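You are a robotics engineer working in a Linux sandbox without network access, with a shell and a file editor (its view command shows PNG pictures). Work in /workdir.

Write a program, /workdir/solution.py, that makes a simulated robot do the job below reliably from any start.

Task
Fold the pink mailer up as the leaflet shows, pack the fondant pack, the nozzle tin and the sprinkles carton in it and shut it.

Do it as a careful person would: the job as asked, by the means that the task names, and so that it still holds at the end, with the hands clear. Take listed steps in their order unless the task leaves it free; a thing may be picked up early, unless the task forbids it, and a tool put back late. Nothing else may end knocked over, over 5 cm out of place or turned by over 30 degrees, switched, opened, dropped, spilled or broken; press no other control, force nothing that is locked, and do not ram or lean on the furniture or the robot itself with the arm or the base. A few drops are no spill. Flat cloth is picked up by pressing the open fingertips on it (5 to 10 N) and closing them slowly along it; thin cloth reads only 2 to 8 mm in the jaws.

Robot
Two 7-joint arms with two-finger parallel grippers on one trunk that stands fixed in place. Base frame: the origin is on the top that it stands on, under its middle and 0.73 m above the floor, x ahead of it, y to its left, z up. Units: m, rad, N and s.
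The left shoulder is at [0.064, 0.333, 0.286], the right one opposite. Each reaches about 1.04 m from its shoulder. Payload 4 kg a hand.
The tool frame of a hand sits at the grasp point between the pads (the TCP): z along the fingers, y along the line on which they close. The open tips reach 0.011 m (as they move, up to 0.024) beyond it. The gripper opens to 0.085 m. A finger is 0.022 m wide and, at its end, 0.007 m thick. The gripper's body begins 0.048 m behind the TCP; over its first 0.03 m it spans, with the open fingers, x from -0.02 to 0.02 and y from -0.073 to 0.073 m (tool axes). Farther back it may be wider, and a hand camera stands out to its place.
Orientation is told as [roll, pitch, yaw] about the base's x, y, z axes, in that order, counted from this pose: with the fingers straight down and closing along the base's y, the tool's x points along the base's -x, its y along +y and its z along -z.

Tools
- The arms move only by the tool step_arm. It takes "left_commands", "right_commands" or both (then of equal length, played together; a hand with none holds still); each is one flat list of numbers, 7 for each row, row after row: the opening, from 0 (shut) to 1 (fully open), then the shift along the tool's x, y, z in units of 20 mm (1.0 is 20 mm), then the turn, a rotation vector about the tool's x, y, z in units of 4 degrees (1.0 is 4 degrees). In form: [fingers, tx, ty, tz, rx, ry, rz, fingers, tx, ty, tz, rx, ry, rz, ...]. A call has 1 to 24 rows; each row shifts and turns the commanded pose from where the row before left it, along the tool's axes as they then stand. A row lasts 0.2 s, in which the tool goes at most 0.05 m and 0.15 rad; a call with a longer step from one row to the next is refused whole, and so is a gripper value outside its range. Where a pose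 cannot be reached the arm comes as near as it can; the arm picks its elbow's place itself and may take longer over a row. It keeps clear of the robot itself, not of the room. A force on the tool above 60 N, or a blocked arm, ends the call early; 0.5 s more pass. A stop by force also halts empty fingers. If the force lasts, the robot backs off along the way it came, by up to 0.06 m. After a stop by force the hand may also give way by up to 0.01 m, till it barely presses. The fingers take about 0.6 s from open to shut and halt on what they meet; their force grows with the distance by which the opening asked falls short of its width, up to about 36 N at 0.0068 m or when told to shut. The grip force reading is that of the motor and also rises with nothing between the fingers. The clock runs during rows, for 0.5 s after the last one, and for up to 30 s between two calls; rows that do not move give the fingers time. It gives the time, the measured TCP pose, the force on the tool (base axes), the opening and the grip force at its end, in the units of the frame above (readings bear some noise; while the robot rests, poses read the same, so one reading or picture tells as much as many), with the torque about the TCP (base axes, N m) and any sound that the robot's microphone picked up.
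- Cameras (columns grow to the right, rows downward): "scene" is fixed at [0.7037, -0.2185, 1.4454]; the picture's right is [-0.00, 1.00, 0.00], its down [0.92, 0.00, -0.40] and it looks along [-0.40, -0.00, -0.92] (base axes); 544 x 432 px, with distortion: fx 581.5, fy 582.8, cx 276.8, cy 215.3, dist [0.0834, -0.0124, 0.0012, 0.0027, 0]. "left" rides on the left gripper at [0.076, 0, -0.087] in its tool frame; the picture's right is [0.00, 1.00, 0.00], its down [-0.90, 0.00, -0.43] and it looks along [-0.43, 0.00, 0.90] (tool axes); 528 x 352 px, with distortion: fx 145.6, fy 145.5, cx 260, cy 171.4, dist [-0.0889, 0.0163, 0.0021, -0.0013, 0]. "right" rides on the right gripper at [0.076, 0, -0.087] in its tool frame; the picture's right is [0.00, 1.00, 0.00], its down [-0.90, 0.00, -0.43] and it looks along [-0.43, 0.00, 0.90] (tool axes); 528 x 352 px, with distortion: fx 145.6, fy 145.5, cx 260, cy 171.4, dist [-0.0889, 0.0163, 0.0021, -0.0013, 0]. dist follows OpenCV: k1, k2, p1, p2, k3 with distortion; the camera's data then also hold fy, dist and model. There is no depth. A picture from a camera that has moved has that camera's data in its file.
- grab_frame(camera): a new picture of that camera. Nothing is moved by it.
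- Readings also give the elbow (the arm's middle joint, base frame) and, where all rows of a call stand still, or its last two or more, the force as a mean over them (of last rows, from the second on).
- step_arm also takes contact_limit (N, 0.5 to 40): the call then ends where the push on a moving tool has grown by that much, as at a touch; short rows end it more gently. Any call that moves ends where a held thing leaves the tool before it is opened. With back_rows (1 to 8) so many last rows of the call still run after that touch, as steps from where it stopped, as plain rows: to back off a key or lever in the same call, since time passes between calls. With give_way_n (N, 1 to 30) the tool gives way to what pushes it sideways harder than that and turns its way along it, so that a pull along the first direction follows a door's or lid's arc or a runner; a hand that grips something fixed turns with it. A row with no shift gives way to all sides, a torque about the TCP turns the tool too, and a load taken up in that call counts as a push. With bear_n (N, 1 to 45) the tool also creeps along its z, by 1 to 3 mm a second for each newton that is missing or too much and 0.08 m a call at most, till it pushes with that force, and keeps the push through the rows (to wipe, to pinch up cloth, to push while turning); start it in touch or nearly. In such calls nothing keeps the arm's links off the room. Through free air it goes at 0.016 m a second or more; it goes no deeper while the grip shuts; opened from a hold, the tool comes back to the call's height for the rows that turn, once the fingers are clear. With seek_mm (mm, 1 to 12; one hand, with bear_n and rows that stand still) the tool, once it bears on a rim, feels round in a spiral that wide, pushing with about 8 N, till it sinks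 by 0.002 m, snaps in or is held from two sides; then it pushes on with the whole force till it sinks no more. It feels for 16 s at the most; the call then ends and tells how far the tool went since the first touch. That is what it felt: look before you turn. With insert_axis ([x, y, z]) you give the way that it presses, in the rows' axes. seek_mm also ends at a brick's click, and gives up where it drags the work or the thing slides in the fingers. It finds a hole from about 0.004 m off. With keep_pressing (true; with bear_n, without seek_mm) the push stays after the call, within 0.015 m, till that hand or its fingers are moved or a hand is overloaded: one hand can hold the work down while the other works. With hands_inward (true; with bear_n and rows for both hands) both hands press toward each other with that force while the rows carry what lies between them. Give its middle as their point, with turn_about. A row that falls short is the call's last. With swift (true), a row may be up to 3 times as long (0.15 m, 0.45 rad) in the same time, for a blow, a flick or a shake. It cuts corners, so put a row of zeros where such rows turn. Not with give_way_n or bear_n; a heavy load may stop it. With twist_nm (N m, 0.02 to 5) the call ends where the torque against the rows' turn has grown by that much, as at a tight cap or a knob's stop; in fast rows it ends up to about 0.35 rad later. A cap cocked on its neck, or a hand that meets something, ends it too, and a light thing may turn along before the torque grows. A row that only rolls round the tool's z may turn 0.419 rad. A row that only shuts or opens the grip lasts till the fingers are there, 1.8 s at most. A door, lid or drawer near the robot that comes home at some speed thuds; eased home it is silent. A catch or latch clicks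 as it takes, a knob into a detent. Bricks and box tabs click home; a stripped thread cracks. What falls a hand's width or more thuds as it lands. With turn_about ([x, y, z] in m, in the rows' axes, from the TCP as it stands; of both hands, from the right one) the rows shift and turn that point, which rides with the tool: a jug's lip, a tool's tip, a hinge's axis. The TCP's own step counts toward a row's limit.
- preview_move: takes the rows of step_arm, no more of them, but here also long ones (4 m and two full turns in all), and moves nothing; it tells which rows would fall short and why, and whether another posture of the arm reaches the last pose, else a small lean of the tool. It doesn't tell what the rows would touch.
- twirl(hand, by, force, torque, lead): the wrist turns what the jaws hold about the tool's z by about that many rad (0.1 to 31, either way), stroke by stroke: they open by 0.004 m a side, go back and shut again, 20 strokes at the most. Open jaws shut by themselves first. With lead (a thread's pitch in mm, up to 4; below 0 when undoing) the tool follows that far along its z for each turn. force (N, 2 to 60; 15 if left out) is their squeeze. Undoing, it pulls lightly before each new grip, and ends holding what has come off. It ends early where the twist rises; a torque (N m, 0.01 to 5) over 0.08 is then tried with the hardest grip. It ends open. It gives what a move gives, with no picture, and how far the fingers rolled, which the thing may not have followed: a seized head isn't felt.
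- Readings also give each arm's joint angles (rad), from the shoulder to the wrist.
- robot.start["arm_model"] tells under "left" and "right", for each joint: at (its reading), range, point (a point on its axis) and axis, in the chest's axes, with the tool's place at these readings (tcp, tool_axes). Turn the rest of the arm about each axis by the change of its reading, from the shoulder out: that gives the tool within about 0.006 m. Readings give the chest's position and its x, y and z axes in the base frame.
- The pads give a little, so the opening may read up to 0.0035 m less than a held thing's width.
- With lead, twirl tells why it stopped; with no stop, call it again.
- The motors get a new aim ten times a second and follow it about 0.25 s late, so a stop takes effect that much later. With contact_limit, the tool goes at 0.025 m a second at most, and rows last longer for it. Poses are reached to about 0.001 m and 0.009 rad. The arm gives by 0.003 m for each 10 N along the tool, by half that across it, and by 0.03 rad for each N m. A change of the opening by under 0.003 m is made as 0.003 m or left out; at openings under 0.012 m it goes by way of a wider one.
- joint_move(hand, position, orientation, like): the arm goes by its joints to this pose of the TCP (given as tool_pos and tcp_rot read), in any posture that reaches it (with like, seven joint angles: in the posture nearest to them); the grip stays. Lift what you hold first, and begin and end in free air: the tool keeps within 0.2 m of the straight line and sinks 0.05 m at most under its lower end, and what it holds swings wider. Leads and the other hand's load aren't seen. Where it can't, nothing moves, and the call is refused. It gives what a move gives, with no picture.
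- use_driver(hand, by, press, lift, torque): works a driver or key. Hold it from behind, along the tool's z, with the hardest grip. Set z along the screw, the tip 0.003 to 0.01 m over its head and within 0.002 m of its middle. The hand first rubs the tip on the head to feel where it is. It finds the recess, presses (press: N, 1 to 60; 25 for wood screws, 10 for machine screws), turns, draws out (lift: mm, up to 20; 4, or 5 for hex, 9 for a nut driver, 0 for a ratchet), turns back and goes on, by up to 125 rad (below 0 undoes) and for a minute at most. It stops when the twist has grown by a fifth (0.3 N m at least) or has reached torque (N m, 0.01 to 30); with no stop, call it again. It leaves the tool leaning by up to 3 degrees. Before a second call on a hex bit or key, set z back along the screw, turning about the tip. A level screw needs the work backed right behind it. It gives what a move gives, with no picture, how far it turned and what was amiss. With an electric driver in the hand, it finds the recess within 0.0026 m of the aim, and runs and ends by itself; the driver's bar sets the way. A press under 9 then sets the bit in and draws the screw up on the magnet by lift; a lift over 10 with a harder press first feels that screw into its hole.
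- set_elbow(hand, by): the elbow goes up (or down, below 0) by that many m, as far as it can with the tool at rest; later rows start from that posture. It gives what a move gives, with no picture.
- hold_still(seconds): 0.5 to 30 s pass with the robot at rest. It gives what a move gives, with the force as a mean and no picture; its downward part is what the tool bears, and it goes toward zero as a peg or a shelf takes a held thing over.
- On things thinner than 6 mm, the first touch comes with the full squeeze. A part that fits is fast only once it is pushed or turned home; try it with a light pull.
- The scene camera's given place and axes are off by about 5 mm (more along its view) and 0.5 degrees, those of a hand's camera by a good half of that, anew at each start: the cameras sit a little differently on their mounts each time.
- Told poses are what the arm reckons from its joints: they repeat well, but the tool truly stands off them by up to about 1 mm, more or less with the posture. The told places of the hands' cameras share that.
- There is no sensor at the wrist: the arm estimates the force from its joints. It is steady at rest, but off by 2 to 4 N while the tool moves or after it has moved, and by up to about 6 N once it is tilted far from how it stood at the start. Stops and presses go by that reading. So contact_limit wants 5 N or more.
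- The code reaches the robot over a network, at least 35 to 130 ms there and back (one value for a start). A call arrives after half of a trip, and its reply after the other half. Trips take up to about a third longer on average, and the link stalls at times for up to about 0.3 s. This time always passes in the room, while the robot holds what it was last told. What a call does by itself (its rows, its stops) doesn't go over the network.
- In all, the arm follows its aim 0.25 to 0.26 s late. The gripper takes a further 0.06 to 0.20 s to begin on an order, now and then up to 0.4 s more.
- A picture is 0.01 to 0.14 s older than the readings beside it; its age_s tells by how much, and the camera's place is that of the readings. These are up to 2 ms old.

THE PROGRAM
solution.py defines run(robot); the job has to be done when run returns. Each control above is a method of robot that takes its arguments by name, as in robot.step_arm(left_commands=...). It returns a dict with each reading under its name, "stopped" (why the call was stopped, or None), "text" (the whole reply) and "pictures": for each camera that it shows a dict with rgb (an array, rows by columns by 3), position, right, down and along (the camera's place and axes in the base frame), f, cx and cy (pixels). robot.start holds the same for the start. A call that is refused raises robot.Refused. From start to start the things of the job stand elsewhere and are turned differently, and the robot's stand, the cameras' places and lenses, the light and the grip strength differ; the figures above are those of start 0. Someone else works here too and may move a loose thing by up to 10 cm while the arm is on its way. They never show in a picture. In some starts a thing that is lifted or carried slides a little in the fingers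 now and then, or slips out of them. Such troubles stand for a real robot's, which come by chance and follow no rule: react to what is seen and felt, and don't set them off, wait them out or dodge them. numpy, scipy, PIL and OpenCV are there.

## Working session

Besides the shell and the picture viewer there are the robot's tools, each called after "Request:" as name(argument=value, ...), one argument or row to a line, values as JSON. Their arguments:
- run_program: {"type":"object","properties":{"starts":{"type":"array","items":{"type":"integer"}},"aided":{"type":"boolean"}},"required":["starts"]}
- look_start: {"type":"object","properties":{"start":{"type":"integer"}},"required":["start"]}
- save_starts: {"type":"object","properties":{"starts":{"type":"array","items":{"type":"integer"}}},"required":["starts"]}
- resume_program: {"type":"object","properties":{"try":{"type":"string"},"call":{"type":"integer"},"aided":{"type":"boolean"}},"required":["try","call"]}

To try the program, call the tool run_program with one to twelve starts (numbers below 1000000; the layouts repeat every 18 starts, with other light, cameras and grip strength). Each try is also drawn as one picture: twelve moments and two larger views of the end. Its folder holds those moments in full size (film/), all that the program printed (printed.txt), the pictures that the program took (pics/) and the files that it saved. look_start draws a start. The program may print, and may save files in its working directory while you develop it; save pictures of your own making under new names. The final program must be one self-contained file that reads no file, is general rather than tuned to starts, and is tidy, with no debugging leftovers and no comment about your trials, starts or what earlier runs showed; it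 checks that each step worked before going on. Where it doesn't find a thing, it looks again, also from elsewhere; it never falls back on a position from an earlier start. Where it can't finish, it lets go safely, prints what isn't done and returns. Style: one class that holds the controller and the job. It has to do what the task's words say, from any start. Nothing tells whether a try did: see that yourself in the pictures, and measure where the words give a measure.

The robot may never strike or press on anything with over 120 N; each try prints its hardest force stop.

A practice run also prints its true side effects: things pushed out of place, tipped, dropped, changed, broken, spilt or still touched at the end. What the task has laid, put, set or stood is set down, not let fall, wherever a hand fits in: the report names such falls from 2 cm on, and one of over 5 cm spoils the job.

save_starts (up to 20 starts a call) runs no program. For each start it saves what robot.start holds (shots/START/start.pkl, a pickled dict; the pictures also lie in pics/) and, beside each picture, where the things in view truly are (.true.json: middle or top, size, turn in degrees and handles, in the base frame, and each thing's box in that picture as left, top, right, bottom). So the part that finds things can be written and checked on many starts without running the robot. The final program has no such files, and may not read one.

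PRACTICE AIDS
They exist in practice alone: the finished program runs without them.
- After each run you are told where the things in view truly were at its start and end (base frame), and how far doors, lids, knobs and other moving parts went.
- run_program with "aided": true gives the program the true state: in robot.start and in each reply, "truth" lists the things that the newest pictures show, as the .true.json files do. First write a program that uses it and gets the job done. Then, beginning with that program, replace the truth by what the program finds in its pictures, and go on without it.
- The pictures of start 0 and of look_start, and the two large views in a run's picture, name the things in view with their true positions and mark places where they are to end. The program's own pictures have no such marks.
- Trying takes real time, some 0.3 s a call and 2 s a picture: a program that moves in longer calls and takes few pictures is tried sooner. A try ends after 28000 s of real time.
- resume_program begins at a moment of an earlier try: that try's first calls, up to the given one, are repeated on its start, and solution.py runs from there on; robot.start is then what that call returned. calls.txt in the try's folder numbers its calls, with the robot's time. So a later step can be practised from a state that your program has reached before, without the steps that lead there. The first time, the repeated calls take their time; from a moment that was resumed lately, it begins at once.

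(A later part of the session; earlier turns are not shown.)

```bash
cd /workdir && cat src/c_vis.py
```

```text
    # ---- Pictures ----

    def photo(self, *cameras):
        return [self.view(camera, self.note(self.robot.grab_frame(camera=camera))['pictures'][camera])
                for camera in cameras]

    def view(self, camera, picture):
        """Straightens a picture and sorts its pixels into the colours of the job."""
        f, centre = picture['f'], np.array([picture['cx'], picture['cy']])
        lens = np.array([[f, 0, centre[0]], [0, picture.get('fy', f), centre[1]], [0, 0, 1.]])
        centre = centre + 24
        height, width = np.array(picture['rgb'].shape[:2]) + 48
        pinhole = np.array([[f, 0, centre[0]], [0, f, centre[1]], [0, 0, 1.]])
        maps = cv2.initUndistortRectifyMap(lens, np.array(picture.get('dist', [0] * 5), float), None, pinhole,
                                           (int(width), int(height)), cv2.CV_32FC1)
        rgb = cv2.remap(np.asarray(picture['rgb'], np.float32), *maps, cv2.INTER_LINEAR)
        rgb = cv2.GaussianBlur(rgb, (0, 0), .7)
        light = rgb.max(axis=2)
        chroma = np.log((rgb[..., ::2] + 8) / (rgb[..., 1:2] + 8))
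        for window in (.14, .07):
            grey = (light > 85) & (np.abs(chroma - self.white[camera]).max(axis=2) < window)
            if grey.sum() > 3000:
                self.white[camera] = np.median(chroma[grey], axis=0)
        red, blue = np.moveaxis(chroma - self.white[camera], 2, 0)
        dark = light < .42 * (np.median(light[grey]) if grey.any() else 170)
        floor = (blue < -.1) & (blue > -.45) | dark
        floor = cv2.dilate(cv2.morphologyEx(floor.astype(np.uint8), cv2.MORPH_OPEN, square(21)), square(9)) > 0
        floor &= blue > -.5
        colours = {'fondant pack': np.min([blue / .34, (blue - .6 * red) / .22, (red + .02) / .12], axis=0),
                   'nozzle tin': -red / .42, 'sprinkles carton': (-blue - .14) / .26 * ~floor}
        colours = {name: np.clip(level, 0, 1) * (light > 40) for name, level in colours.items()}
        goods = sum(colours.values()) > .5
        pinkness = (red + .55 * blue - .16).astype(np.float32)
        pink = (pinkness > 0) & ~goods & (light > 40)
        told = frame(1000 * np.array(picture['position']), Rotation.from_matrix(
            np.column_stack([picture['right'], picture['down'], picture['along']])).as_matrix())
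        view = SimpleNamespace(camera=camera, told=told, f=f, centre=centre, light=light, colours=colours)
        view.pink = cv2.morphologyEx(pink.astype(np.uint8), cv2.MORPH_CLOSE, square(3))
        view.patches = cv2.connectedComponents(cv2.dilate(view.pink, square(5)))[1]
        dark = cv2.morphologyEx((dark & ~pink & ~goods).astype(np.uint8), cv2.MORPH_OPEN, square(5))
        view.hidden = (cv2.dilate(dark, square(7)) > 0) | self.behind_arms(view)
        view.blind = view.hidden | (cv2.dilate(goods.astype(np.uint8), square(7)) > 0)
        view.ground = np.where(floor, -1, 1) * ~view.blind
        rows, columns = np.nonzero(view.pink & ~cv2.erode(view.pink, square(3)) & ~view.blind)
        slope = np.column_stack([cv2.Sobel(pinkness, -1, *order)[rows, columns] / 8 for order in ((1, 0), (0, 1))])
        steep = np.maximum(np.linalg.norm(slope, axis=1), 1e-6)
        depth = pinkness[rows, columns] / steep
        sharp = (steep > .025) & (np.abs(depth) < 2)
        view.normals = -unit(slope[sharp])
        view.edges = np.column_stack([columns, rows])[sharp] + view.normals * depth[sharp, None]
        return view

    def behind_arms(self, view):
        """The pixels of a view that an arm may cover."""
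        balls = [TRUNK + (0, 0, 0, 5)]
        for hand in HANDS:
            tool, elbow = self.measured(hand), 1000 * np.array(self.last[hand + '_elbow'])
            parts = hand_balls(tool, self.opening(hand))
            links = [(SHOULDER[hand], elbow)] + [(elbow, (tool @ WRIST)[:3])] * (hand != view.camera)
            balls += [(*point, 62) for link in links for point in np.linspace(*link, 12)]
            balls.append(parts[:14] if hand == view.camera else parts + (0, 0, 0, 5))
        balls = np.vstack(balls)
        offsets = carry(np.linalg.inv(view.told), balls[:, :3])
        limit = np.sqrt(np.maximum(1 - (balls[:, 3] / np.linalg.norm(offsets, axis=1)) ** 2, .3))
        height, width = view.pink.shape
        pixels = (np.dstack(np.meshgrid(np.arange(2, width, 4), np.arange(2, height, 4))) - view.centre) / view.f
        rays = unit(np.dstack([pixels, np.ones(pixels.shape[:2])]))
        covered = (rays @ unit(offsets).T > limit).any(axis=2)
        return cv2.resize(covered.astype(np.uint8), (width, height), interpolation=cv2.INTER_NEAREST) > 0

    def eye(self, view, belief=None):
        """The camera's pose, with the error of its mount taken out."""
        error = np.array([(belief or self.belief)[view.camera, i] for i in range(6)])
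        return view.told @ frame(error[:3]) @ turn(error[3:], 1)

    def project(self, view, points, belief=None):
        """Pixels and depths of points of the base frame."""
        seen = carry(np.linalg.inv(self.eye(view, belief)), points)
        return view.centre + view.f * seen[..., :2] / np.maximum(seen[..., 2:], 5), seen[..., 2]

    def sample(self, view, image, points):
        """An image's values at points of the base frame; zero outside the view."""
        pixels, depth = self.project(view, points)
        columns, rows = np.moveaxis(np.rint(pixels).astype(int), -1, 0)
        inside = (depth > 5) & (rows >= 0) & (rows < image.shape[0]) & (columns >= 0) & (columns < image.shape[1])
        return image[rows * inside, columns * inside] * inside

    # ---- Finding the mailer ----

    @property
    def site(self):
        return np.array([self.belief[key] for key in SITE])

    @property
    def box(self):
        return on_table(*self.site)

    def panels(self, belief=None):
        """For each panel, the pose that takes its points on the flat blank to the base frame."""
        belief = belief or self.belief
        poses = {None: up(on_table(belief['x'], belief['y'], belief['yaw']), 1.5)}
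        for name, (parent, hinge, axis, _) in PANELS.items():
            poses[name] = poses[parent] @ turn(axis, belief[name], np.array([*hinge, 0.]))
        return np.array([poses[name] for name in PANELS])

    @staticmethod
    def trace_blank():
        """Points along the panels' edges and over their faces, each with its panel's number."""
        edge, face = [], []
        for index, (*_, outline) in enumerate(PANELS.values()):
            corners = np.array([(*corner, 0.) for corner in outline])
            for start, end in zip(corners, np.roll(corners, -1, axis=0)):
                count = int(np.linalg.norm(end - start) / 3) + 1
                edge += [(index, *start + (end - start) * (i + .5) / count, *unit(end - start)) for i in range(count)]
            face += [(index, u, v, 0) for u in range(-216, 217, 16) for v in range(-112, 273, 16)
                     if cv2.pointPolygonTest(np.float32(outline), (u, v), False) > 0]
        return np.array(edge), np.array(face, float)

    @staticmethod
    def folded(poses, traced):
        """Where traced points of the blank are when its panels have these poses."""
        poses = poses[traced[:, 0].astype(int)]
        return np.einsum('nij,nj->ni', poses[:, :3, :3], traced[:, 1:4]) + poses[:, :3, 3]

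    def card(self, belief=None):
        return self.folded(self.panels(belief), self.face_points)

    def silhouette(self, view, belief=None):
        image = np.zeros(view.pink.shape, np.uint8)
        for pose, (*_, outline) in zip(self.panels(belief), PANELS.values()):
            corners = carry(pose, [(*corner, z) for corner in outline for z in (-1.5, 1.5)])
            pixels, depth = self.project(view, corners, belief)
            near, far = corners[depth <= 10], corners[depth > 10]
            if len(near) and len(far):
                share = (10 - depth[depth <= 10, None]) / (depth[depth > 10] - depth[depth <= 10, None])
                cuts = near[:, None] + share[..., None] * (far - near[:, None])
                pixels = self.project(view, np.vstack([far, *cuts]), belief)[0]
            if len(far):
                cv2.fillConvexPoly(image, cv2.convexHull(np.int32(pixels * 8)), 1, shift=3)
        return image

    def match(self, view, gate):
        """Pairs the edge pixels of the pink area with the nearest points on the model's silhouette."""
        poses, image = self.panels(), self.silhouette(view)
        points = self.folded(poses, self.edge_points)
        axes = poses[self.edge_points[:, 0].astype(int), :3, :3]
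        eye = self.eye(view)
        across = np.cross(np.einsum('nij,nj->ni', axes, self.edge_points[:, 4:]), points - eye[:3, 3])
        found = []
        for outward in (across, -across):
            traced = self.edge_points[:, :4].copy()
            traced[:, 3] = 1.5 * np.sign(np.sum(outward * axes[:, :, 2], axis=1))
            pixels, depth = self.project(view, self.folded(poses, traced))
            normals = unit((outward @ eye[:3, :3])[:, :2])
            free = depth > 15
            for step in (1.6, 3):
                column, row = np.clip(np.rint(pixels + step * normals), 0, np.array(image.shape[::-1]) - 1).T
                free &= image[row.astype(int), column.astype(int)] == 0
            found.append(np.hstack([traced, pixels, normals])[free])
        found = np.vstack(found)
        if not len(found) or not len(view.edges):
            return np.zeros((0, 4)), np.zeros((0, 2)), np.zeros((0, 2))
        scale = 2 + 1.5 * gate
        distance, index = cKDTree(found[:, 4:] * (1, 1, scale, scale)).query(
            np.hstack([view.edges, scale * view.normals]))
        near = (distance < 2 + 3 * gate) & (np.sum(found[index, 6:] * view.normals, axis=1) > .7)
        return found[index[near], :4], found[index[near], 6:], view.edges[near]

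    def fit(self, views, play, priors=()):
        """Adjusts the mailer's place, by about `play`, and its folds to the views; returns the place's doubt."""
        priors = {'x': (self.belief['x'], play), 'y': (self.belief['y'], play), 'yaw': (self.belief['yaw'], play / 2),
                  **self.expected, **dict(priors)}
        names, (prior, spread) = list(priors), np.array(list(priors.values()), float).T
        for gate in (6, 4, 3, 2, 1.5, 1, 1):
            pairs = [self.match(view, gate) for view in views]

            def gaps(belief):
                poses = self.panels(belief)
                return np.concatenate([
                    np.sum((self.project(view, self.folded(poses, traced), belief)[0] - edges) * normals, axis=1)
                    + belief[view.camera, 'blur'] for view, (traced, normals, edges) in zip(views, pairs)])

            gap = gaps(self.belief)
            slopes = np.column_stack([(gaps({**self.belief, name: self.belief[name] + .02}) - gap) / .02
                                      for name in names])
            weighted = slopes.T / (1 + (gap / gate) ** 2) ** 2 / (4 + 2 * gate ** 2)
            covariance = np.linalg.inv(weighted @ slopes + np.diag(spread ** -2))
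            values = np.array([self.belief[name] for name in names])
            values -= covariance @ (weighted @ gap + (values - prior) / spread ** 2)
            self.belief.update(zip(names, values))
        return np.sqrt(np.diag(covariance)[:3] @ (1, 1, 3))

    def misfit(self, views, belief=None):
        """The share of the mailer's area in which the model and the views disagree."""
        wrong = area = 0
        for view in views:
            model = self.silhouette(view, belief)
            touched = np.zeros(view.patches.max() + 1, np.uint8)
            touched[view.patches[self.silhouette(view) > 0]] = 1
            pink = touched[view.patches] & view.pink
            wrong += cv2.erode((model != pink) * np.uint8(~view.blind), square(3)).sum()
            area += (pink * ~view.blind).sum()
        return wrong / max(area, 500)

    def search(self, views, reach, yaws):
        """Tries places within reach of the believed one and takes the one that the pink areas bear out best."""
        step, points = 6, carry(np.linalg.inv(self.box), self.card())
        count, margin = int(reach / step), int(np.linalg.norm(points[:, :2], axis=1).max() / step) + 2
        ticks = np.arange(-count - margin, count + margin + 1) * step
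        levels = np.rint(points[:, 2] / 12) * 12
        votes = {}
        for level in set(levels):
            grid = np.dstack(np.meshgrid(ticks + self.belief['x'], ticks + self.belief['y'], level, indexing='ij'))
            votes[level] = sum(self.sample(view, view.pink - 1. * (~view.blind & (view.pink == 0)), grid)
                               for view in views)
        results = []
        for yaw in yaws:
            cells = np.rint(carry(turn(Z, yaw), points)[:, :2] / step).astype(int) + margin
            score = sum(votes[level][i:i + 2 * count + 1, j:j + 2 * count + 1] for (i, j), level in zip(cells, levels))
            results.append((score.max(), yaw, *np.unravel_index(score.argmax(), score.shape)))
        _, yaw, i, j = max(results)
        self.belief.update(x=self.belief['x'] + (i - count) * step, y=self.belief['y'] + (j - count) * step, yaw=yaw)

    def locate(self, views):
        """Fits the mailer to views, and searches further off if it does not match where it was."""
        before = dict(self.belief)
        doubt, error = self.fit(views, 6), self.misfit(views)
        if error > .04:
            near, self.belief = self.belief, before
            self.search(views, 130, before['yaw'] + np.arange(-48, 49, 6))
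            far_doubt, far_error = self.fit(views, 12), self.misfit(views)
            if far_error < .8 * error:
                return far_doubt, far_error
            self.belief = near
        return doubt, error

    def look(self, cameras=HANDS):
        """Finds the mailer anew. Returns the views and how far its floor's corners are from where they were."""
        before, views = dict(self.belief), self.photo(*cameras)
        corners = carry(self.box, FLOOR_CORNERS)
        doubt, error = self.locate(views)
        if doubt > 1.3 or error > .04:
            self.belief = before
            views += self.photo(*(camera for camera in CAMERAS if camera not in cameras))
            doubt, error = self.locate(views)
        if doubt > 4 or error > .25:
            raise RuntimeError('the mailer cannot be made out')
        return views, np.linalg.norm(carry(self.box, FLOOR_CORNERS) - corners, axis=1).max()

    def expect(self, angles, spread=4):
        for name, angle in angles.items():
            self.belief[name], self.expected[name] = angle, (angle, spread)

    def gauge(self, name, views, angles):
        """Tries angles for a fold and keeps the one that suits the views clearly better than the believed one."""
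        errors = [self.misfit(views, {**self.belief, name: angle}) for angle in angles]
        if min(errors) < .8 * self.misfit(views) - .002:
            self.expect({name: angles[np.argmin(errors)]}, 6)
            self.fit(views, 6)
        return self.belief[name]

    def confirm(self, name, angle, least):
        """Checks in new pictures that a fold, which should rest at about an angle, has reached at least another."""
        self.expect({name: angle}, 7)
        views = self.look(CAMERAS)[0]
        if self.gauge(name, views, range(0, least, 8)) < least:
            raise RuntimeError(f'the fold {name} rests at {self.belief[name]:.0f} degrees')
        self.expect({name: self.belief[name]})

    # ---- Finding the things ----

    @staticmethod
    def cover(corners, pixels):
        """How much of each pixel lies within the hull of some corners."""
        hull = corners[cv2.convexHull(np.float32(corners), returnPoints=False).ravel()]
        inward = unit(np.roll(hull, -1, axis=0) - hull) @ [[0, 1], [-1, 0]]
        return np.clip(.5 + (pixels @ inward.T - np.sum(hull * inward, axis=1)).min(axis=1) / 2.5, 0, 1)

    def fit_thing(self, name, views, place, size):
        """Fits a block of this size near a place to the patches of a thing's colour."""
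        corners = np.array(list(itertools.product((-.5, .5), (-.5, .5), (0, 1)))) * size
        pale = ITEMS[name][1] * (size == ITEMS[name][0])
        label = np.array(list(itertools.product((-.5, .5), (.5 - pale, .5), [1]))) * size
        patches = []
        for view in views:
            around, depth = self.project(view, list(itertools.product(*[(p - 60, p + 60) for p in place], (0, 30))))
            low = np.maximum(around.min(axis=0), 0).astype(int)
            high = np.minimum(around.max(axis=0), view.pink.shape[::-1]).astype(int)
            if depth.min() < 15 or (high <= low).any():
                continue
            step = max(1, int((high - low).mean() / 45))
            pixels = np.array(list(itertools.product(*map(range, low, high, (step, step)))))
            colour = view.colours[name][pixels[:, 1], pixels[:, 0]]
            others = [view.hidden, view.pink] + [view.colours[other] > .3 for other in ITEMS if other != name]
            known = ~np.any([mask[pixels[:, 1], pixels[:, 0]] for mask in others], axis=0)
            light = view.light[pixels[:, 1], pixels[:, 0]]
            glare = light > 1.08 * np.percentile(light[known], 60) if known.any() else known
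            known = known & ~glare | (colour > .5)
            patches.append((view, pixels[known], np.clip(1.5 * colour[known] - .25, 0, 1), known.mean() / depth.mean()))
        patches = [patch[:3] for patch in sorted(patches, key=lambda patch: -patch[3])[:4]]
        if sum(patch[2].sum() for patch in patches) < 60:
            return None

        def errors(guess):
            pose, parts = on_table(*guess), []
            for view, pixels, colour in patches:
                error = self.cover(self.project(view, carry(pose, corners))[0], pixels) - colour
                if pale:
                    error *= 1 - .9 * self.cover(self.project(view, carry(pose, label))[0], pixels)
                parts.append(error)
            return np.concatenate(parts)

        best = min((least_squares(errors, (*place, yaw), x_scale=(1, 1, 2), max_nfev=14)
                    for yaw in range(10, 360 if pale else 180, 60)), key=lambda result: result.cost)
        return SimpleNamespace(pose=on_table(*best.x), size=size, views=len(patches),
                               misfit=2 * best.cost / sum(patch[2].sum() for patch in patches))

    def colour_peaks(self, name, views):
        """The places over the table where the views show most of a thing's colour, with their strength."""
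        grid = np.dstack(np.meshgrid(np.arange(-130, 560, 5.), np.arange(-760, 760, 5.), 18, indexing='ij'))
        hits = sum(self.sample(view, view.colours[name] > .5, grid) for view in views)
        seen = sum(self.sample(view, ~view.hidden | (view.colours[name] > .5), grid) for view in views)
        share = hits / (seen + 1.)
        score = cv2.GaussianBlur(share, (0, 0), 2.5) - 1.3 * cv2.GaussianBlur(share, (0, 0), 10)
        peaks = np.argwhere((score > .06) & (score >= cv2.dilate(score, square(19))))
        return sorted(((score[i, j], tuple(grid[i, j, :2])) for i, j in peaks), reverse=True)[:3]

    def spot(self, name, views):
        """Finds a thing that lies on the table; one that has slipped from the hand may lie on its side."""
        length, width, height = ITEMS[name][0]
        sizes = [(length, width, height)] + [(length, height, width)] * (name in self.slipped)
        for _, place in self.colour_peaks(name, views):
            fits = [self.fit_thing(name, views, place, size) for size in sizes]
            fits = [self.fit_thing(name, views, thing.pose[:2, 3], thing.size) for thing in fits if thing]
            fits = [thing for thing in fits if thing and thing.misfit < .6]
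            if fits:
                return min(fits, key=lambda thing: thing.misfit)
        return None
```

```bash
cd /workdir && cat src/d_pack.py
```

```text
    # ---- Looking round ----

    def survey(self):
        """Finds the blank and the things. Views from several sides also give the errors of the cameras' mounts."""
        views = [self.view(camera, picture) for camera, picture in self.robot.start['pictures'].items()]
        self.grip(dict.fromkeys(HANDS, 85))
        for x, y, z, camera, lean in ((330, 230, 220, -90, 0), (300, 190, 200, 0, 15), (290, 120, 150, 90, 0)):
            self.travel({hand: aim((x, y * side, z), camera * side, (lean, 0)) for hand, side in FLANK.items()}, WORLD)
            views += self.photo(*HANDS)
        self.rest()
        views += self.photo(*CAMERAS)
        self.belief.update(x=250, y=0)
        self.search(views, 330, np.arange(-180, 180, 6))
        mounts = {(camera, part): (0, spread * (1.7 if camera == 'scene' else 1)) for camera in CAMERAS
                  for part, spread in zip((*range(6), 'blur'), (2, 2, 2.5, .2, .2, .2, .3))}
        self.fit(views, 20, mounts)
        if self.misfit(views[-3:]) > .1:
            raise RuntimeError('the flat mailer is not found')
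        self.overview = views
        self.room = 450 if self.over_table([(x, y, 0) for x in (440, 480) for y in (-200, 0, 200)]) else 700
        for name in ITEMS:
            self.find(name, views)

    def over_table(self, points):
        return all(sum(self.sample(view, view.ground, np.array(points) * (1, 1, 0)) for view in self.overview) > 0)

    def find(self, name, views):
        """Finds a thing in views; where they do not show it, the hands look from further places."""
        stations = [(hand, aim((x, y * side, 220), camera * side, (lean, 0)))
                    for x, y, camera, lean in ((280, 130, 20, 15), (270, 500, 30, 15), (330, 300, -60, 0))
                    for hand, side in FLANK.items()]
        thing = self.spot(name, views)
        while not thing and stations:
            hand, pose = stations.pop(0)
            self.travel({hand: pose}, WORLD)
            views = views + self.photo(hand, 'scene')
            thing = self.spot(name, views)
            self.rest(hand)
        if not thing:
            raise RuntimeError(f'the {name} is not found')
        self.things[name] = thing

    # ---- Carrying the things ----

    @staticmethod
    def block(pose, size, along=True):
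        """Balls that fill a thing; its length lies along the pose's x, or else along its y."""
        offsets = np.outer(np.linspace(-.5, .5, 3) * (size[0] - size[1] + 6), X if along else Y) + size[2] / 2 * Z
        return np.column_stack([carry(pose, offsets), [size[1] / 2 + 1] * 3])

    def standing(self):
        """Balls that fill the trunk and the raised panels of the mailer."""
        card = self.card()
        card = card[card[:, 2] > 12]
        return np.vstack([TRUNK, np.column_stack([card, [5] * len(card)])])

    def others(self, name):
        """Balls that fill the other things on the table."""
        return np.vstack([np.zeros((0, 4))] + [self.block(thing.pose, thing.size) for key, thing in self.things.items()
                                               if key != name and key not in self.packed])

    def free(self, hand, pose, gap, obstacles):
        """Whether an arm can hold a pose, its wrist bent down, with its hand clear of obstacles, table and room."""
        balls, arm = hand_balls(pose, gap), (pose @ WRIST)[:3] - SHOULDER[hand]
        reach = np.linalg.norm(arm)
        if not NEAREST_WRIST - 1 < reach < 690:
            return False
        forearm = np.arcsin(arm[2] / reach) - np.arccos((FOREARM ** 2 + reach ** 2 - UPPER_ARM ** 2) / (2 * FOREARM * reach))
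        bend = forearm - np.arctan2(pose[2, 2], pose[:2, 2] @ unit(arm[:2]))
        return (wrap(np.degrees(bend)) > 5 and (balls[6:, 2] - balls[6:, 3]).min() > 6 and clearance(balls, obstacles) > 3
                and (balls[:, 0] - balls[:, 3]).min() > -125 and (balls[:, 0] + balls[:, 3]).max() < self.room)

    def strain(self, hand, pose, gap, obstacles):
        """How awkward a pose is for an arm; infinite where it is not to be had."""
        roll, _, bearing = self.posture(hand, pose)
        twist = abs(wrap(roll - bearing))
        if twist > 152 or not self.free(hand, pose, gap, obstacles):
            return np.inf
        return max(0, twist - 120) / 2 + max(0, np.linalg.norm((pose @ WRIST)[:3] - SHOULDER[hand]) - 480) / 4

    def grasps(self, name, pose, hands=HANDS, turns=(0, 90, 180, 270), leans=range(-40, 49, 8)):
        """Ways to take a thing that lies in a pose: the hand leans along the faces that it squeezes."""
        size = self.things[name].size
        for hand in hands:
            obstacles = np.vstack([self.standing(), self.others(name), hand_balls(self.target[HANDS[hand == 'left']], 85)])
            for angle, lean in itertools.product(turns, leans):
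                width = size[angle % 180 == 0]
                hold = aim((0, 0, 5 + 11 * abs(sin(lean))), 0, (lean, 0), width)
                gap = min(85, width + 26)
                strain = self.strain(hand, pose @ turn(Z, angle) @ hold, gap, obstacles)
                if strain < np.inf:
                    cost = strain + abs(lean - 8) / 2 + 30 * (angle % 180 > 0) + 25 * (FLANK[hand] * pose[1, 3] < -40)
                    yield SimpleNamespace(hand=hand, angle=angle, hold=hold, width=width, gap=gap, obstacles=obstacles,
                                          cost=cost)

    def packing_grasps(self, name, pose, hands=HANDS):
        """Grasps that lean away from the standing lid once the thing is in the mailer."""
        return self.grasps(name, pose, hands, (0, 180), (8, 16, 24, 30))

    def way(self, grasp, start, goal, size=None):
        """Poses on to a goal, straight or by a detour in front of the trunk, that keep the hand and its load clear."""
        hand, gap = grasp.hand, grasp.width if size else grasp.gap
        behind = start if start is not None and start[0, 3] < goal[0, 3] else goal
        for detour in (0, 140):
            via = frame((detour, 0, 0)) @ behind
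            leg = [frame((share * detour, 0, 0)) @ behind for share in (0, .5, 1)] if detour else []
            poses = leg[1:] + self.route(hand, goal, via) if behind is start else self.route(hand, via, start) + leg[1::-1]
            loads = [self.block(pose @ np.linalg.inv(grasp.hold), size, grasp.angle % 180 == 0)
                     for pose in poses] if size else []
            if (all(self.free(hand, pose, gap, grasp.obstacles) for pose in poses)
                    and all(clearance(load, self.standing()) > 0 for load in loads)):
                return poses
        return None

    def choose(self, name, grasps, destinations):
        """The cheapest grasp that the arm can follow unhindered to one of its destinations, with the ways there.

        A destination is a list of poses that the thing passes.
        """
        thing = self.things[name]
        for grasp in sorted(grasps, key=lambda grasp: grasp.cost)[:24]:
            hand, take = grasp.hand, thing.pose @ turn(Z, grasp.angle) @ grasp.hold
            grasp.there = self.way(grasp, None, up(drawn_back(take, 20), 35))
            if not grasp.there or not self.reaches(hand, grasp.there + [take]):
                continue
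            for stations in destinations(grasp)[:8]:
                first, *rest = (station @ grasp.hold for station in stations)
                grasp.onward = self.way(grasp, up(take, CARRY_HEIGHT), first, thing.size)
                if (grasp.onward and all(self.free(hand, pose, grasp.width, grasp.obstacles) for pose in rest)
                        and self.reaches(hand, grasp.there[1::2] + [take] + grasp.onward + rest)):
                    return grasp
        return None

    def reaches(self, hand, poses):
        rows = self.rows(self.target[hand], [(pose, 60) for pose in poses])
        try:
            return 'fall short' not in self.robot.preview_move(**{hand + '_commands': rows})['text']
        except self.robot.Refused:
            return False

    def pick_up(self, name, grasp):
        """Takes a thing, after a last look at it from close by."""
        hand = grasp.hand
        self.grip({hand: grasp.gap})
        self.move(hand, *grasp.there, base=WORLD, speed=240, spin=42)
        before = self.things[name]
        thing = self.fit_thing(name, self.photo(hand), before.pose[:2, 3], before.size)
        change = np.linalg.inv(before.pose) @ thing.pose if thing and thing.misfit < .6 else frame((100, 0, 0))
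        angle = wrap(2 * heading(change[:, 0])) / 2
        if np.linalg.norm(change[:2, 3]) > 14 or abs(angle) > 14:
            raise RuntimeError(f'the {name} is not where it was')
        take = before.pose @ on_table(*change[:2, 3], angle + grasp.angle) @ grasp.hold
        self.move(hand, up(drawn_back(take, 12), 12), base=WORLD)
        self.move(hand, take, base=WORLD, speed=60)
        self.grip({hand: 0})
        if abs(self.opening(hand) - grasp.width) > 7:
            self.grip({hand: grasp.gap})
            raise RuntimeError(f'the fingers did not close on the {name}')
        self.held = (name, grasp)
        self.lift(hand, CARRY_HEIGHT)

    def take_along(self, poses):
        name, grasp = self.held
        self.move(grasp.hand, *poses, base=WORLD, speed=160)
        if self.opening(grasp.hand) < grasp.width - 9:
            raise RuntimeError(f'the {name} has slipped out')

    def set_down(self, level):
        """Lowers the held thing till it stands, at the level or earlier, lets go and returns its pose."""
        name, grasp = self.held
        hand = grasp.hand
        load = lambda: self.target[hand] @ np.linalg.inv(grasp.hold)
        self.move(hand, up(self.target[hand], min(0, level + 14 - load()[2, 3])), base=WORLD, speed=90)
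        self.move(hand, up(self.target[hand], level - .5 - load()[2, 3]), base=WORLD, speed=25, contact_limit=8)
        pose, self.held = load(), None
        self.grip({hand: grasp.width + 9})
        self.move(hand, up(drawn_back(self.target[hand], 25), 30), base=WORLD, speed=100)
        return pose

    def let_down(self):
        """Ends a carry that went wrong."""
        name, grasp = self.held
        if self.opening(grasp.hand) > grasp.width - 9:
            self.target[grasp.hand] = self.measured(grasp.hand)
            self.move(grasp.hand, up(self.target[grasp.hand], 8 - self.target[grasp.hand][2, 3]), base=WORLD,
                      speed=25, contact_limit=8)
        self.held = None
        self.slipped.add(name)
        self.grip({grasp.hand: grasp.width + 9})

    def refind(self, name):
        self.find(name, self.photo(*CAMERAS))

    def park(self, name, keep_clear):
        """Moves a thing to a free place on the table from which it can be packed."""
        thing, others, places = self.things[name], self.others(name), {hand: [] for hand in HANDS}
        for hand, x, y, yaw in itertools.product(HANDS, (220, 255, 290, 335), range(280, 440, 25), range(0, 180, 30)):
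            if x > 300 and hand == 'left':
                continue
            pose = on_table(x, y * FLANK[hand], yaw)
            balls = self.block(pose, thing.size)
            if (clearance(balls, keep_clear) > 8 and clearance(balls, others) > 28
                    and self.over_table(carry(pose, list(itertools.product((-48, 48), (-32, 32), [0]))))):
                cost = min((grasp.cost for grasp in self.packing_grasps(name, pose, [hand])), default=80)
                places[hand].append((cost + y / 12, pose))

        def destinations(grasp):
            stations = [(cost, pose @ turn(Z, grasp.angle + flip)) for cost, pose in places[grasp.hand] for flip in (0, 180)]
            stations = [(cost + self.strain(grasp.hand, pose @ grasp.hold, grasp.width + 9, grasp.obstacles), pose)
                        for cost, pose in stations]
            return [[up(pose, CARRY_HEIGHT)] for cost, pose in sorted(stations, key=lambda item: item[0]) if cost < np.inf]

        grasp = self.choose(name, self.grasps(name, thing.pose), destinations)
        if not grasp:
            raise RuntimeError(f'there is no way to move the {name}')
        self.pick_up(name, grasp)
        self.take_along(grasp.onward)
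        pose = self.set_down(0)
        thing.pose = on_table(*pose[:2, 3], heading(pose[:, 0]) - grasp.angle)
        self.rest(grasp.hand)

    def swept(self):
        """Balls that cover the table where the mailer is going to slide, first flat and then with its lid raised."""
        sites = [self.site, *((*place, self.site[2]) for place in self.drag_track()), *PLACES.values()]
        rim, points = self.edge_points[::4, 1:4], []
        for start, goal in zip(sites, sites[1:]):
            if goal is PLACES['raised']:
                rim = rim[(np.abs(rim[:, :2]) < (165, 70)).all(axis=1)]
            points += [carry(on_table(*site), rim) for site in (start, *glide(start, goal, 12))]
        points = np.unique(np.rint(np.vstack(points) / 8), axis=0) * 8
        return np.column_stack([points + 12 * Z, [18] * len(points)])

    def clear_table(self):
        """Moves the things that lie in the blank's way."""
        zone = self.swept()
        for name in sorted(ITEMS, key=lambda name: -self.things[name].pose[0, 3]):
            def make_way(again):
                if again:
                    self.refind(name)
                thing = self.things[name]
                handy = any(grasp.cost < 9 for grasp in self.packing_grasps(name, thing.pose))
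                if not handy or clearance(self.block(thing.pose, thing.size), zone) < 0:
                    self.park(name, zone)
            self.attempt(f'moving the {name} aside', make_way, 4)

    def pack(self, name, again):
        """Sets a thing down in its place in the mailer, lengthwise from front to back."""
        views = self.look(CAMERAS)[0]
        if again and self.inside(name):
            return
        if again:
            self.find(name, views)
        slot = lambda: self.box @ up(on_table(ITEMS[name][2], 4, -90), 74)
        gate = lambda hand, height: self.box @ up(on_table(190 * FLANK[hand], -10, -90), height)
        for _ in range(3):
            grasp = self.choose(name, self.packing_grasps(name, self.things[name].pose),
                                lambda grasp: [[gate(grasp.hand, CARRY_HEIGHT), gate(grasp.hand, 74), slot()]])
            if grasp:
                break
            self.park(name, np.column_stack([self.card() * (1, 1, 0), [70] * len(self.face_points)]))
        else:
            raise RuntimeError(f'there is no way to pack the {name}')
        hand = grasp.hand
        self.pick_up(name, grasp)
        self.take_along(grasp.onward)
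        self.look()
        self.take_along([gate(hand, 74) @ grasp.hold, slot() @ grasp.hold])
        height = self.set_down(3)[2, 3]
        self.lift(hand, 45)
        if height > 14 or not self.inside(name, [hand]):
            raise RuntimeError(f'the {name} does not lie in the mailer')
        self.packed.append(name)
        if len(self.packed) == 2:
            self.spread(hand)
        self.rest(hand)

    def inside(self, name, hands=HANDS):
        """Whether a look from above shows a thing within the mailer's walls."""
        hand = hands[0]
        self.travel({hand: aim((ITEMS[name][2], 20, 110), -90, (0, -12), 50)})
        views = self.photo(hand)
        grid = carry(self.box, list(itertools.product(range(-92, 93, 4), range(-52, 53, 4), [26])))
        found = 16 * (self.sample(views[0], views[0].colours[name], grid) > .5).sum() > 500
        if hands is HANDS:
            self.rest(hand)
        return found

    def spread(self, hand):
        """Opens the fingers between the first two things to make room for the third."""
        between = lambda z: aim((0, 4, z), -90, (0, -8))
        self.grip({hand: 0})
        self.move(hand, between(80), between(35))
        self.move(hand, between(8), speed=25, contact_limit=8)
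        for gap in (30, 44, 58, 20):
            self.grip({hand: gap})
        self.move(hand, between(100))
```

```bash
cd /workdir && cat src/e_fold.py
```

```text
    # ---- Folding ----

    @staticmethod
    def hand(side):
        """The hand that stands at an end of the mailer while its lid points toward the robot."""
        return HANDS[side < 0]

    def approach(self, goals):
        """Brings hands to poses over the mailer, and looks till it lies where they take it to be."""
        for _ in range(3):
            self.travel(goals)
            moved = self.look()[1]
            if moved < 6:
                return
            if moved > 30:
                break
        raise RuntimeError('the mailer has moved')

    def drag_track(self):
        """A blank that points away from the robot first slides sideways, so that its lid leads over free table."""
        (x, y, yaw), goal = self.site, PLACES['flat'][:2]
        return [(.75 * x + .25 * goal[0], goal[1]), goal] if sin(yaw) < 0 and abs(y - goal[1]) > 35 else [goal]

    def drag(self):
        """Slides the flat blank to its place under a fingertip, which slips on it by about half the way."""
        for _ in range(9):
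            way = np.array([*self.drag_track()[0], 0]) - self.box[:3, 3]
            if np.linalg.norm(way) < 18:
                return
            hand = 'left' if way[1] > 0 else 'right'
            start = carry(self.box, (0, 35, 3)) + 55 * unit(way)
            end = start + unit(way) * min(1.6 * np.linalg.norm(way), 160)
            lean = -np.degrees(np.arcsin(np.clip((end[0] - self.room + 70) / 333, 0, .5)))
            tip = lambda point, z: aim(point + z * Z, 0, (lean, 0))
            self.rest(HANDS[hand == 'left'])
            self.grip({hand: 0})
            self.travel({hand: tip(start, 70)}, WORLD)
            if self.look()[1] > 15:
                continue
            self.move(hand, tip(start, 5), base=WORLD)
            self.move(hand, tip(start, -5), base=WORLD, speed=40)
            self.move(hand, tip(end, -5), base=WORLD, speed=100)
            self.lift(hand, 110)
            self.belief.update(x=self.belief['x'] + (end - start)[0] / 2, y=self.belief['y'] + (end - start)[1] / 2)
            self.look()
        raise RuntimeError('the blank does not follow the finger')

    @staticmethod
    def holding_pose(side, u, lean):
        """Open fingertips on both sides of the back wall's hinge keep the blank from sliding and turning."""
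        return aim((side * u, 62, 3), 90 - 90 * side, (side * lean, 0), 68, x=11)

    def bear_down(self, hand, pose):
        self.move(hand, up(pose, 5))
        self.move(hand, up(pose, -8), speed=40)
        for _ in range(5):
            if self.push(hand) > 23:
                return
            self.lift(hand, -min(3, (28 - self.push(hand)) / 5))

    def fold_front(self):
        """Lifts the front wall by its edge and folds it far over, so that it springs back to about upright."""
        self.drag()
        facing = 1 if sin(self.belief['yaw']) > 0 else -1
        side = -facing if cos(self.belief['yaw']) > 0 else facing
        holder, pusher = self.hand(-side * facing), self.hand(side * facing)
        hold = self.holding_pose(-side, 5, 20)
        tip = lambda out, z, lean=0: aim((side * 25, -56.5 - out, z), 90 - 90 * side, (side * lean, 0), y=-7 * side)
        lift, over = flap_path(57.5, 45, 148, 13)
        self.grip({holder: 68, pusher: 0})
        self.approach({holder: up(hold, 70), pusher: tip(65, 70)})
        self.bear_down(holder, hold)
        self.move(pusher, tip(65, 8))
        self.move(pusher, tip(65, -2), tip(47, -2), speed=40)
        self.move(pusher, *(tip(*point) for point in lift),
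                  *(tip(*point, min(20, 7 * i)) for i, point in enumerate(over)))
        self.wait(3)
        self.play({pusher: [tip(*point, 20) for point in over[:0:-2]] + [tip(25, 80, 20)],
                   holder: [None] * 4 + [up(hold, 80)]})
        self.confirm('front', 78, 62)

    def take_front(self, hand, pose):
        """Pinches the standing front wall from above."""
        self.grip({hand: 44})
        self.approach({hand: up(pose, 50)})
        self.move(hand, pose)
        self.pinch(hand)

    def slide(self, stage, *hands):
        """Slides the mailer, which these hands hold, to the place for a stage."""
        moves = [on_table(*site) @ np.linalg.inv(self.box) for site in glide(self.site, PLACES[stage], 6)]
        self.play({hand: [move @ self.target[hand] for move in moves] for hand in hands}, 90, 25, WORLD)
        self.belief.update(zip(SITE, PLACES[stage]))

    def let_go(self, hand):
        self.grip({hand: 36})
        self.move(hand, drawn_back(self.target[hand], 60), base=WORLD)
        self.rest()

    def place(self, stage):
        """Brings the mailer to the place for a stage, with the hand whose wrist has to roll least for it."""
        def twist(hand, pose):
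            postures = [self.posture(hand, on_table(*site) @ pose) for site in glide(self.site, PLACES[stage], 6)]
            postures.append(self.posture(hand, self.box @ pose))
            return max(abs(wrap(roll - bearing)) for roll, _, bearing in postures)

        x, y, yaw = self.site - PLACES[stage]
        if np.hypot(x, y) > 14 or abs(wrap(yaw)) > 5:
            poses = [aim((0, -56.5, 31), camera) for camera in (0, 180)]
            hand, pose = min(itertools.product(HANDS, poses), key=lambda option: twist(*option))
            self.rest(HANDS[hand == 'left'])
            self.take_front(hand, pose)
            self.slide(stage, hand)
            self.let_go(hand)

    def crease_side(self, side, done):
        """Folds in both ears at one end, and rolls the inner wall over onto the outer one."""
        self.place('flat')
        holder, pusher = self.hand(-side), self.hand(side)
        hold = self.holding_pose(-side, 45, 8)
        self.grip({holder: 68, pusher: 0})
        self.approach({holder: up(hold, 70), pusher: aim((side * 135, -87, 80), 90 - 90 * side)})
        self.bear_down(holder, hold)
        for name, fold, angle, least in (('front ear', self.fold_front_ear, 85, 60),
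                                         ('back ear', self.fold_back_ear, 86, 68), ('inner', self.fold_inner, 89, 68)):
            if name not in done:
                fold(pusher, side)
                self.confirm((name, side), angle, least)
                done.add(name)
        self.lift(holder, 85)

    def fold_front_ear(self, hand, side):
        def tip(angle, z=25):
            off = 11 * abs(sin(angle)) + 7 * abs(cos(angle)) + 1.5
            return aim((side * (100 + 36 * cos(angle) + off * sin(angle)), -61 + 36 * sin(angle) - off * cos(angle), z),
                       90 - 90 * side)
        self.travel({hand: tip(-25, 80)})
        self.move(hand, tip(-25), *map(tip, np.linspace(0, 152, 9)))
        self.wait(3)
        self.move(hand, tip(120), tip(85), tip(85, 80))
        self.expect({'front': 73}, 6)

    def fold_back_ear(self, hand, side):
        tip = lambda out, z: aim((side * (100 + out), 78, z), -90, (0, -8), y=7 * side)
        lift, over = flap_path(50, 38, 152)
        self.travel({hand: tip(58, 80)})
        self.move(hand, tip(58, 8))
        self.move(hand, tip(58, -1), tip(41, -1), speed=40)
        self.move(hand, *(tip(*point) for point in lift + over))
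        self.wait(3)
        self.move(hand, *(tip(*point) for point in over[:0:-2]), tip(20, 80))

    def fold_inner(self, hand, side):
        tip = lambda u, z: aim((side * u, 5, z), -90, (-side * np.interp(u, (165, 200), (0, 6)), 0), y=7 * side)
        self.travel({hand: tip(232, 80)})
        self.move(hand, tip(232, 8))
        self.move(hand, tip(232, -1), tip(213, -1), speed=40)
        self.move(hand, *(tip(165 + out, z) for out, z in flap_path(57, 45, 90)[0]))
        self.move(hand, *(tip(*point) for point in ((189, 46), (170, 46), (150, 40), (134, 28), (128, 14), (128, 6))),
                  speed=120)
        self.wait(3)
        self.move(hand, tip(134, 30), tip(165, 80))
        self.expect({('rim', side): 10}, 3)

    def raise_back(self):
        """Raises the back wall by its ears, hand over hand. The right hand keeps holding it."""
        def grasp(side, start, lean, angle):
            ear = (side * 100, 56.5 + 27 * cos(start) - 26 * sin(start), 27 * sin(start) + 26 * cos(start) - 5.5)
            return turn(X, angle - start, np.array([0, 56.5, 1.5])) @ aim(ear, -90, (0, -lean))

        angles = np.maximum((0, 24, 40, 66, 88), min(self.belief['back'], 66))
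        strokes = list(zip((1, -1, 1, -1), angles, (3, -3, 0, 10), angles[1:]))
        self.grip(dict.fromkeys(HANDS, 34))
        self.approach({self.hand(side): up(grasp(side, start, lean, start), 60) for side, start, lean, _ in strokes[:2]})
        for count, (side, start, lean, end) in enumerate(strokes):
            hand, other, pose = self.hand(side), self.hand(-side), grasp(side, start, lean, start)
            self.move(hand, up(pose, 50), pose)
            self.pinch(hand)
            if count == 3:
                self.slide('raised', *HANDS)
            if count:
                self.grip({other: 34})
                self.move(other, drawn_back(self.target[other], 60), base=WORLD)
            self.expect({'back': .6 * start})
            self.move(hand, *(up(grasp(side, start, lean, angle), -1) for angle in np.linspace(start, end, 5)[1:]),
                      spin=25)
        self.slide('first end', 'right')
        self.expect({'back': 86}, 3)
        self.expect({('back ear', side): 89 for side in SIDES}, 2)

    def raise_outer(self, side):
        """Lifts an outer wall off the table, then pushes it upright, so that it springs back to about half way."""
        hand = self.hand(side)
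        tip = lambda u, z, lean=6: aim((side * u, 8, z), -90, (side * lean, -9), y=7 * side)
        self.grip({hand: 0})
        self.approach({hand: tip(182, 90)})
        for squeeze in (14, 18, 22, None):
            if self.belief['outer', side] > 13:
                break
            if squeeze is None:
                raise RuntimeError('the outer wall does not rise with the finger')
            self.move(hand, tip(182, 10))
            self.move(hand, tip(178, 1), tip(169 - squeeze, 1), speed=50)
            self.move(hand, *(tip(103 + (66 - squeeze) * cos(a), 2 + 62 * sin(a) - a / 10) for a in (5, 12, 20, 30, 40, 50)),
                      speed=120)
            self.wait(2)
            self.move(hand, tip(175, 45), tip(182, 90))
            self.expect({('outer', side): 18}, 8)
            self.gauge(('outer', side), self.look(CAMERAS)[0], (0, 6, 12))
        self.move(hand, *(tip(u, z, 8) for u, z in ((178, 6), (158, 8), (142, 20), (125, 32), (106, 38))), speed=120)
        self.wait(2.5)
        self.move(hand, tip(155, 36, 8), tip(160, 95, 8))
        self.expect({('rim', side): 10, ('inner', side): 89}, 5)
        self.confirm(('outer', side), 48, 32)

    def latch(self, side):
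        """Closes the fingers astride the double wall, and rolls the palm on its top till both tabs click home."""
        hand = self.hand(side)

        def pad(u, z, gap, lean, v=8, fore=-9):
            return aim((side * u, v, z), -90, (side * lean, fore), gap, y=-side * gap / 2), gap

        def palm(z, roll):
            return turn(Y, -side * roll, np.array([side * 100, 0, z + 42])) @ aim((side * 100, 30, z), -90, (0, -51))

        self.clicks = 0
        self.grip({hand: 85})
        self.move(hand, pad(156, 90, 85, 15), pad(156, 34, 85, 15))
        self.raise_elbow(hand)
        self.move(hand, pad(130, 42, 85, 15), pad(104.5, 53, 85, 15), speed=100)
        self.move(hand, pad(104.5, 53, 65, 15), pad(104.5, 53, 45, 15), pad(104.5, 42, 40, 8), pad(104.5, 36, 32, 0),
                  speed=60)
        self.move(hand, pad(105, 38, 32, 0, 15, -25), pad(105, 40, 32, 0, 21, -36), speed=40)
        self.raise_elbow(hand)
        self.move(hand, pad(105, 42, 32, 0, 30, -51), pad(105, 42, 24, 0, 30, -51), (palm(36, 4), 19), (palm(30, 10), 19),
                  speed=40)
        z = 30
        while self.push(hand) < 20 and z > 4:
            z -= 5
            self.move(hand, palm(z, 12), speed=40)
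        for roll in range(15, 31, 3):
            self.move(hand, palm(z + (self.push(hand) - 14) / 3, roll), palm(z, roll), speed=30, spin=10)
            for _ in range(3):
                if self.clicks < 2 and self.push(hand) < 41:
                    z = max(-4, z - min(6, (46 - self.push(hand)) / 3))
                    self.move(hand, palm(z, roll), speed=30)
            self.wait(1)
            if self.clicks > 1:
                break
        self.move(hand, palm(24, 12), palm(44, 0), pad(105, 50, 32, 0, 21, -38), pad(105, 75, 32, 0, 8, -20), speed=80)
        self.move(hand, aim((side * 120, -10, 125), -90, (0, -9)))
        if not self.clicks:
            self.expect({('outer', side): 55, ('rim', side): 25, ('inner', side): 90}, 15)
            raise RuntimeError('the tabs did not click home')
        self.expect({('outer', side): 89.6, ('rim', side): 78, ('inner', side): 101, ('front ear', side): 90,
                     ('back ear', side): 90, 'front': 90}, .3)
        self.expect({'back': 88}, 1.5)

    def first_end(self):
        self.place('raising')
        self.raise_back()
        self.raise_outer(1)
        self.latch(1)
        self.let_go('right')

    def second_end(self):
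        self.place('second end')
        self.take_front('left', aim((55, -56.5, 26), 0, (12, 0)))
        self.raise_outer(-1)
        self.latch(-1)
        self.rest('right')
        self.slide('packing', 'left')
        self.let_go('left')
```

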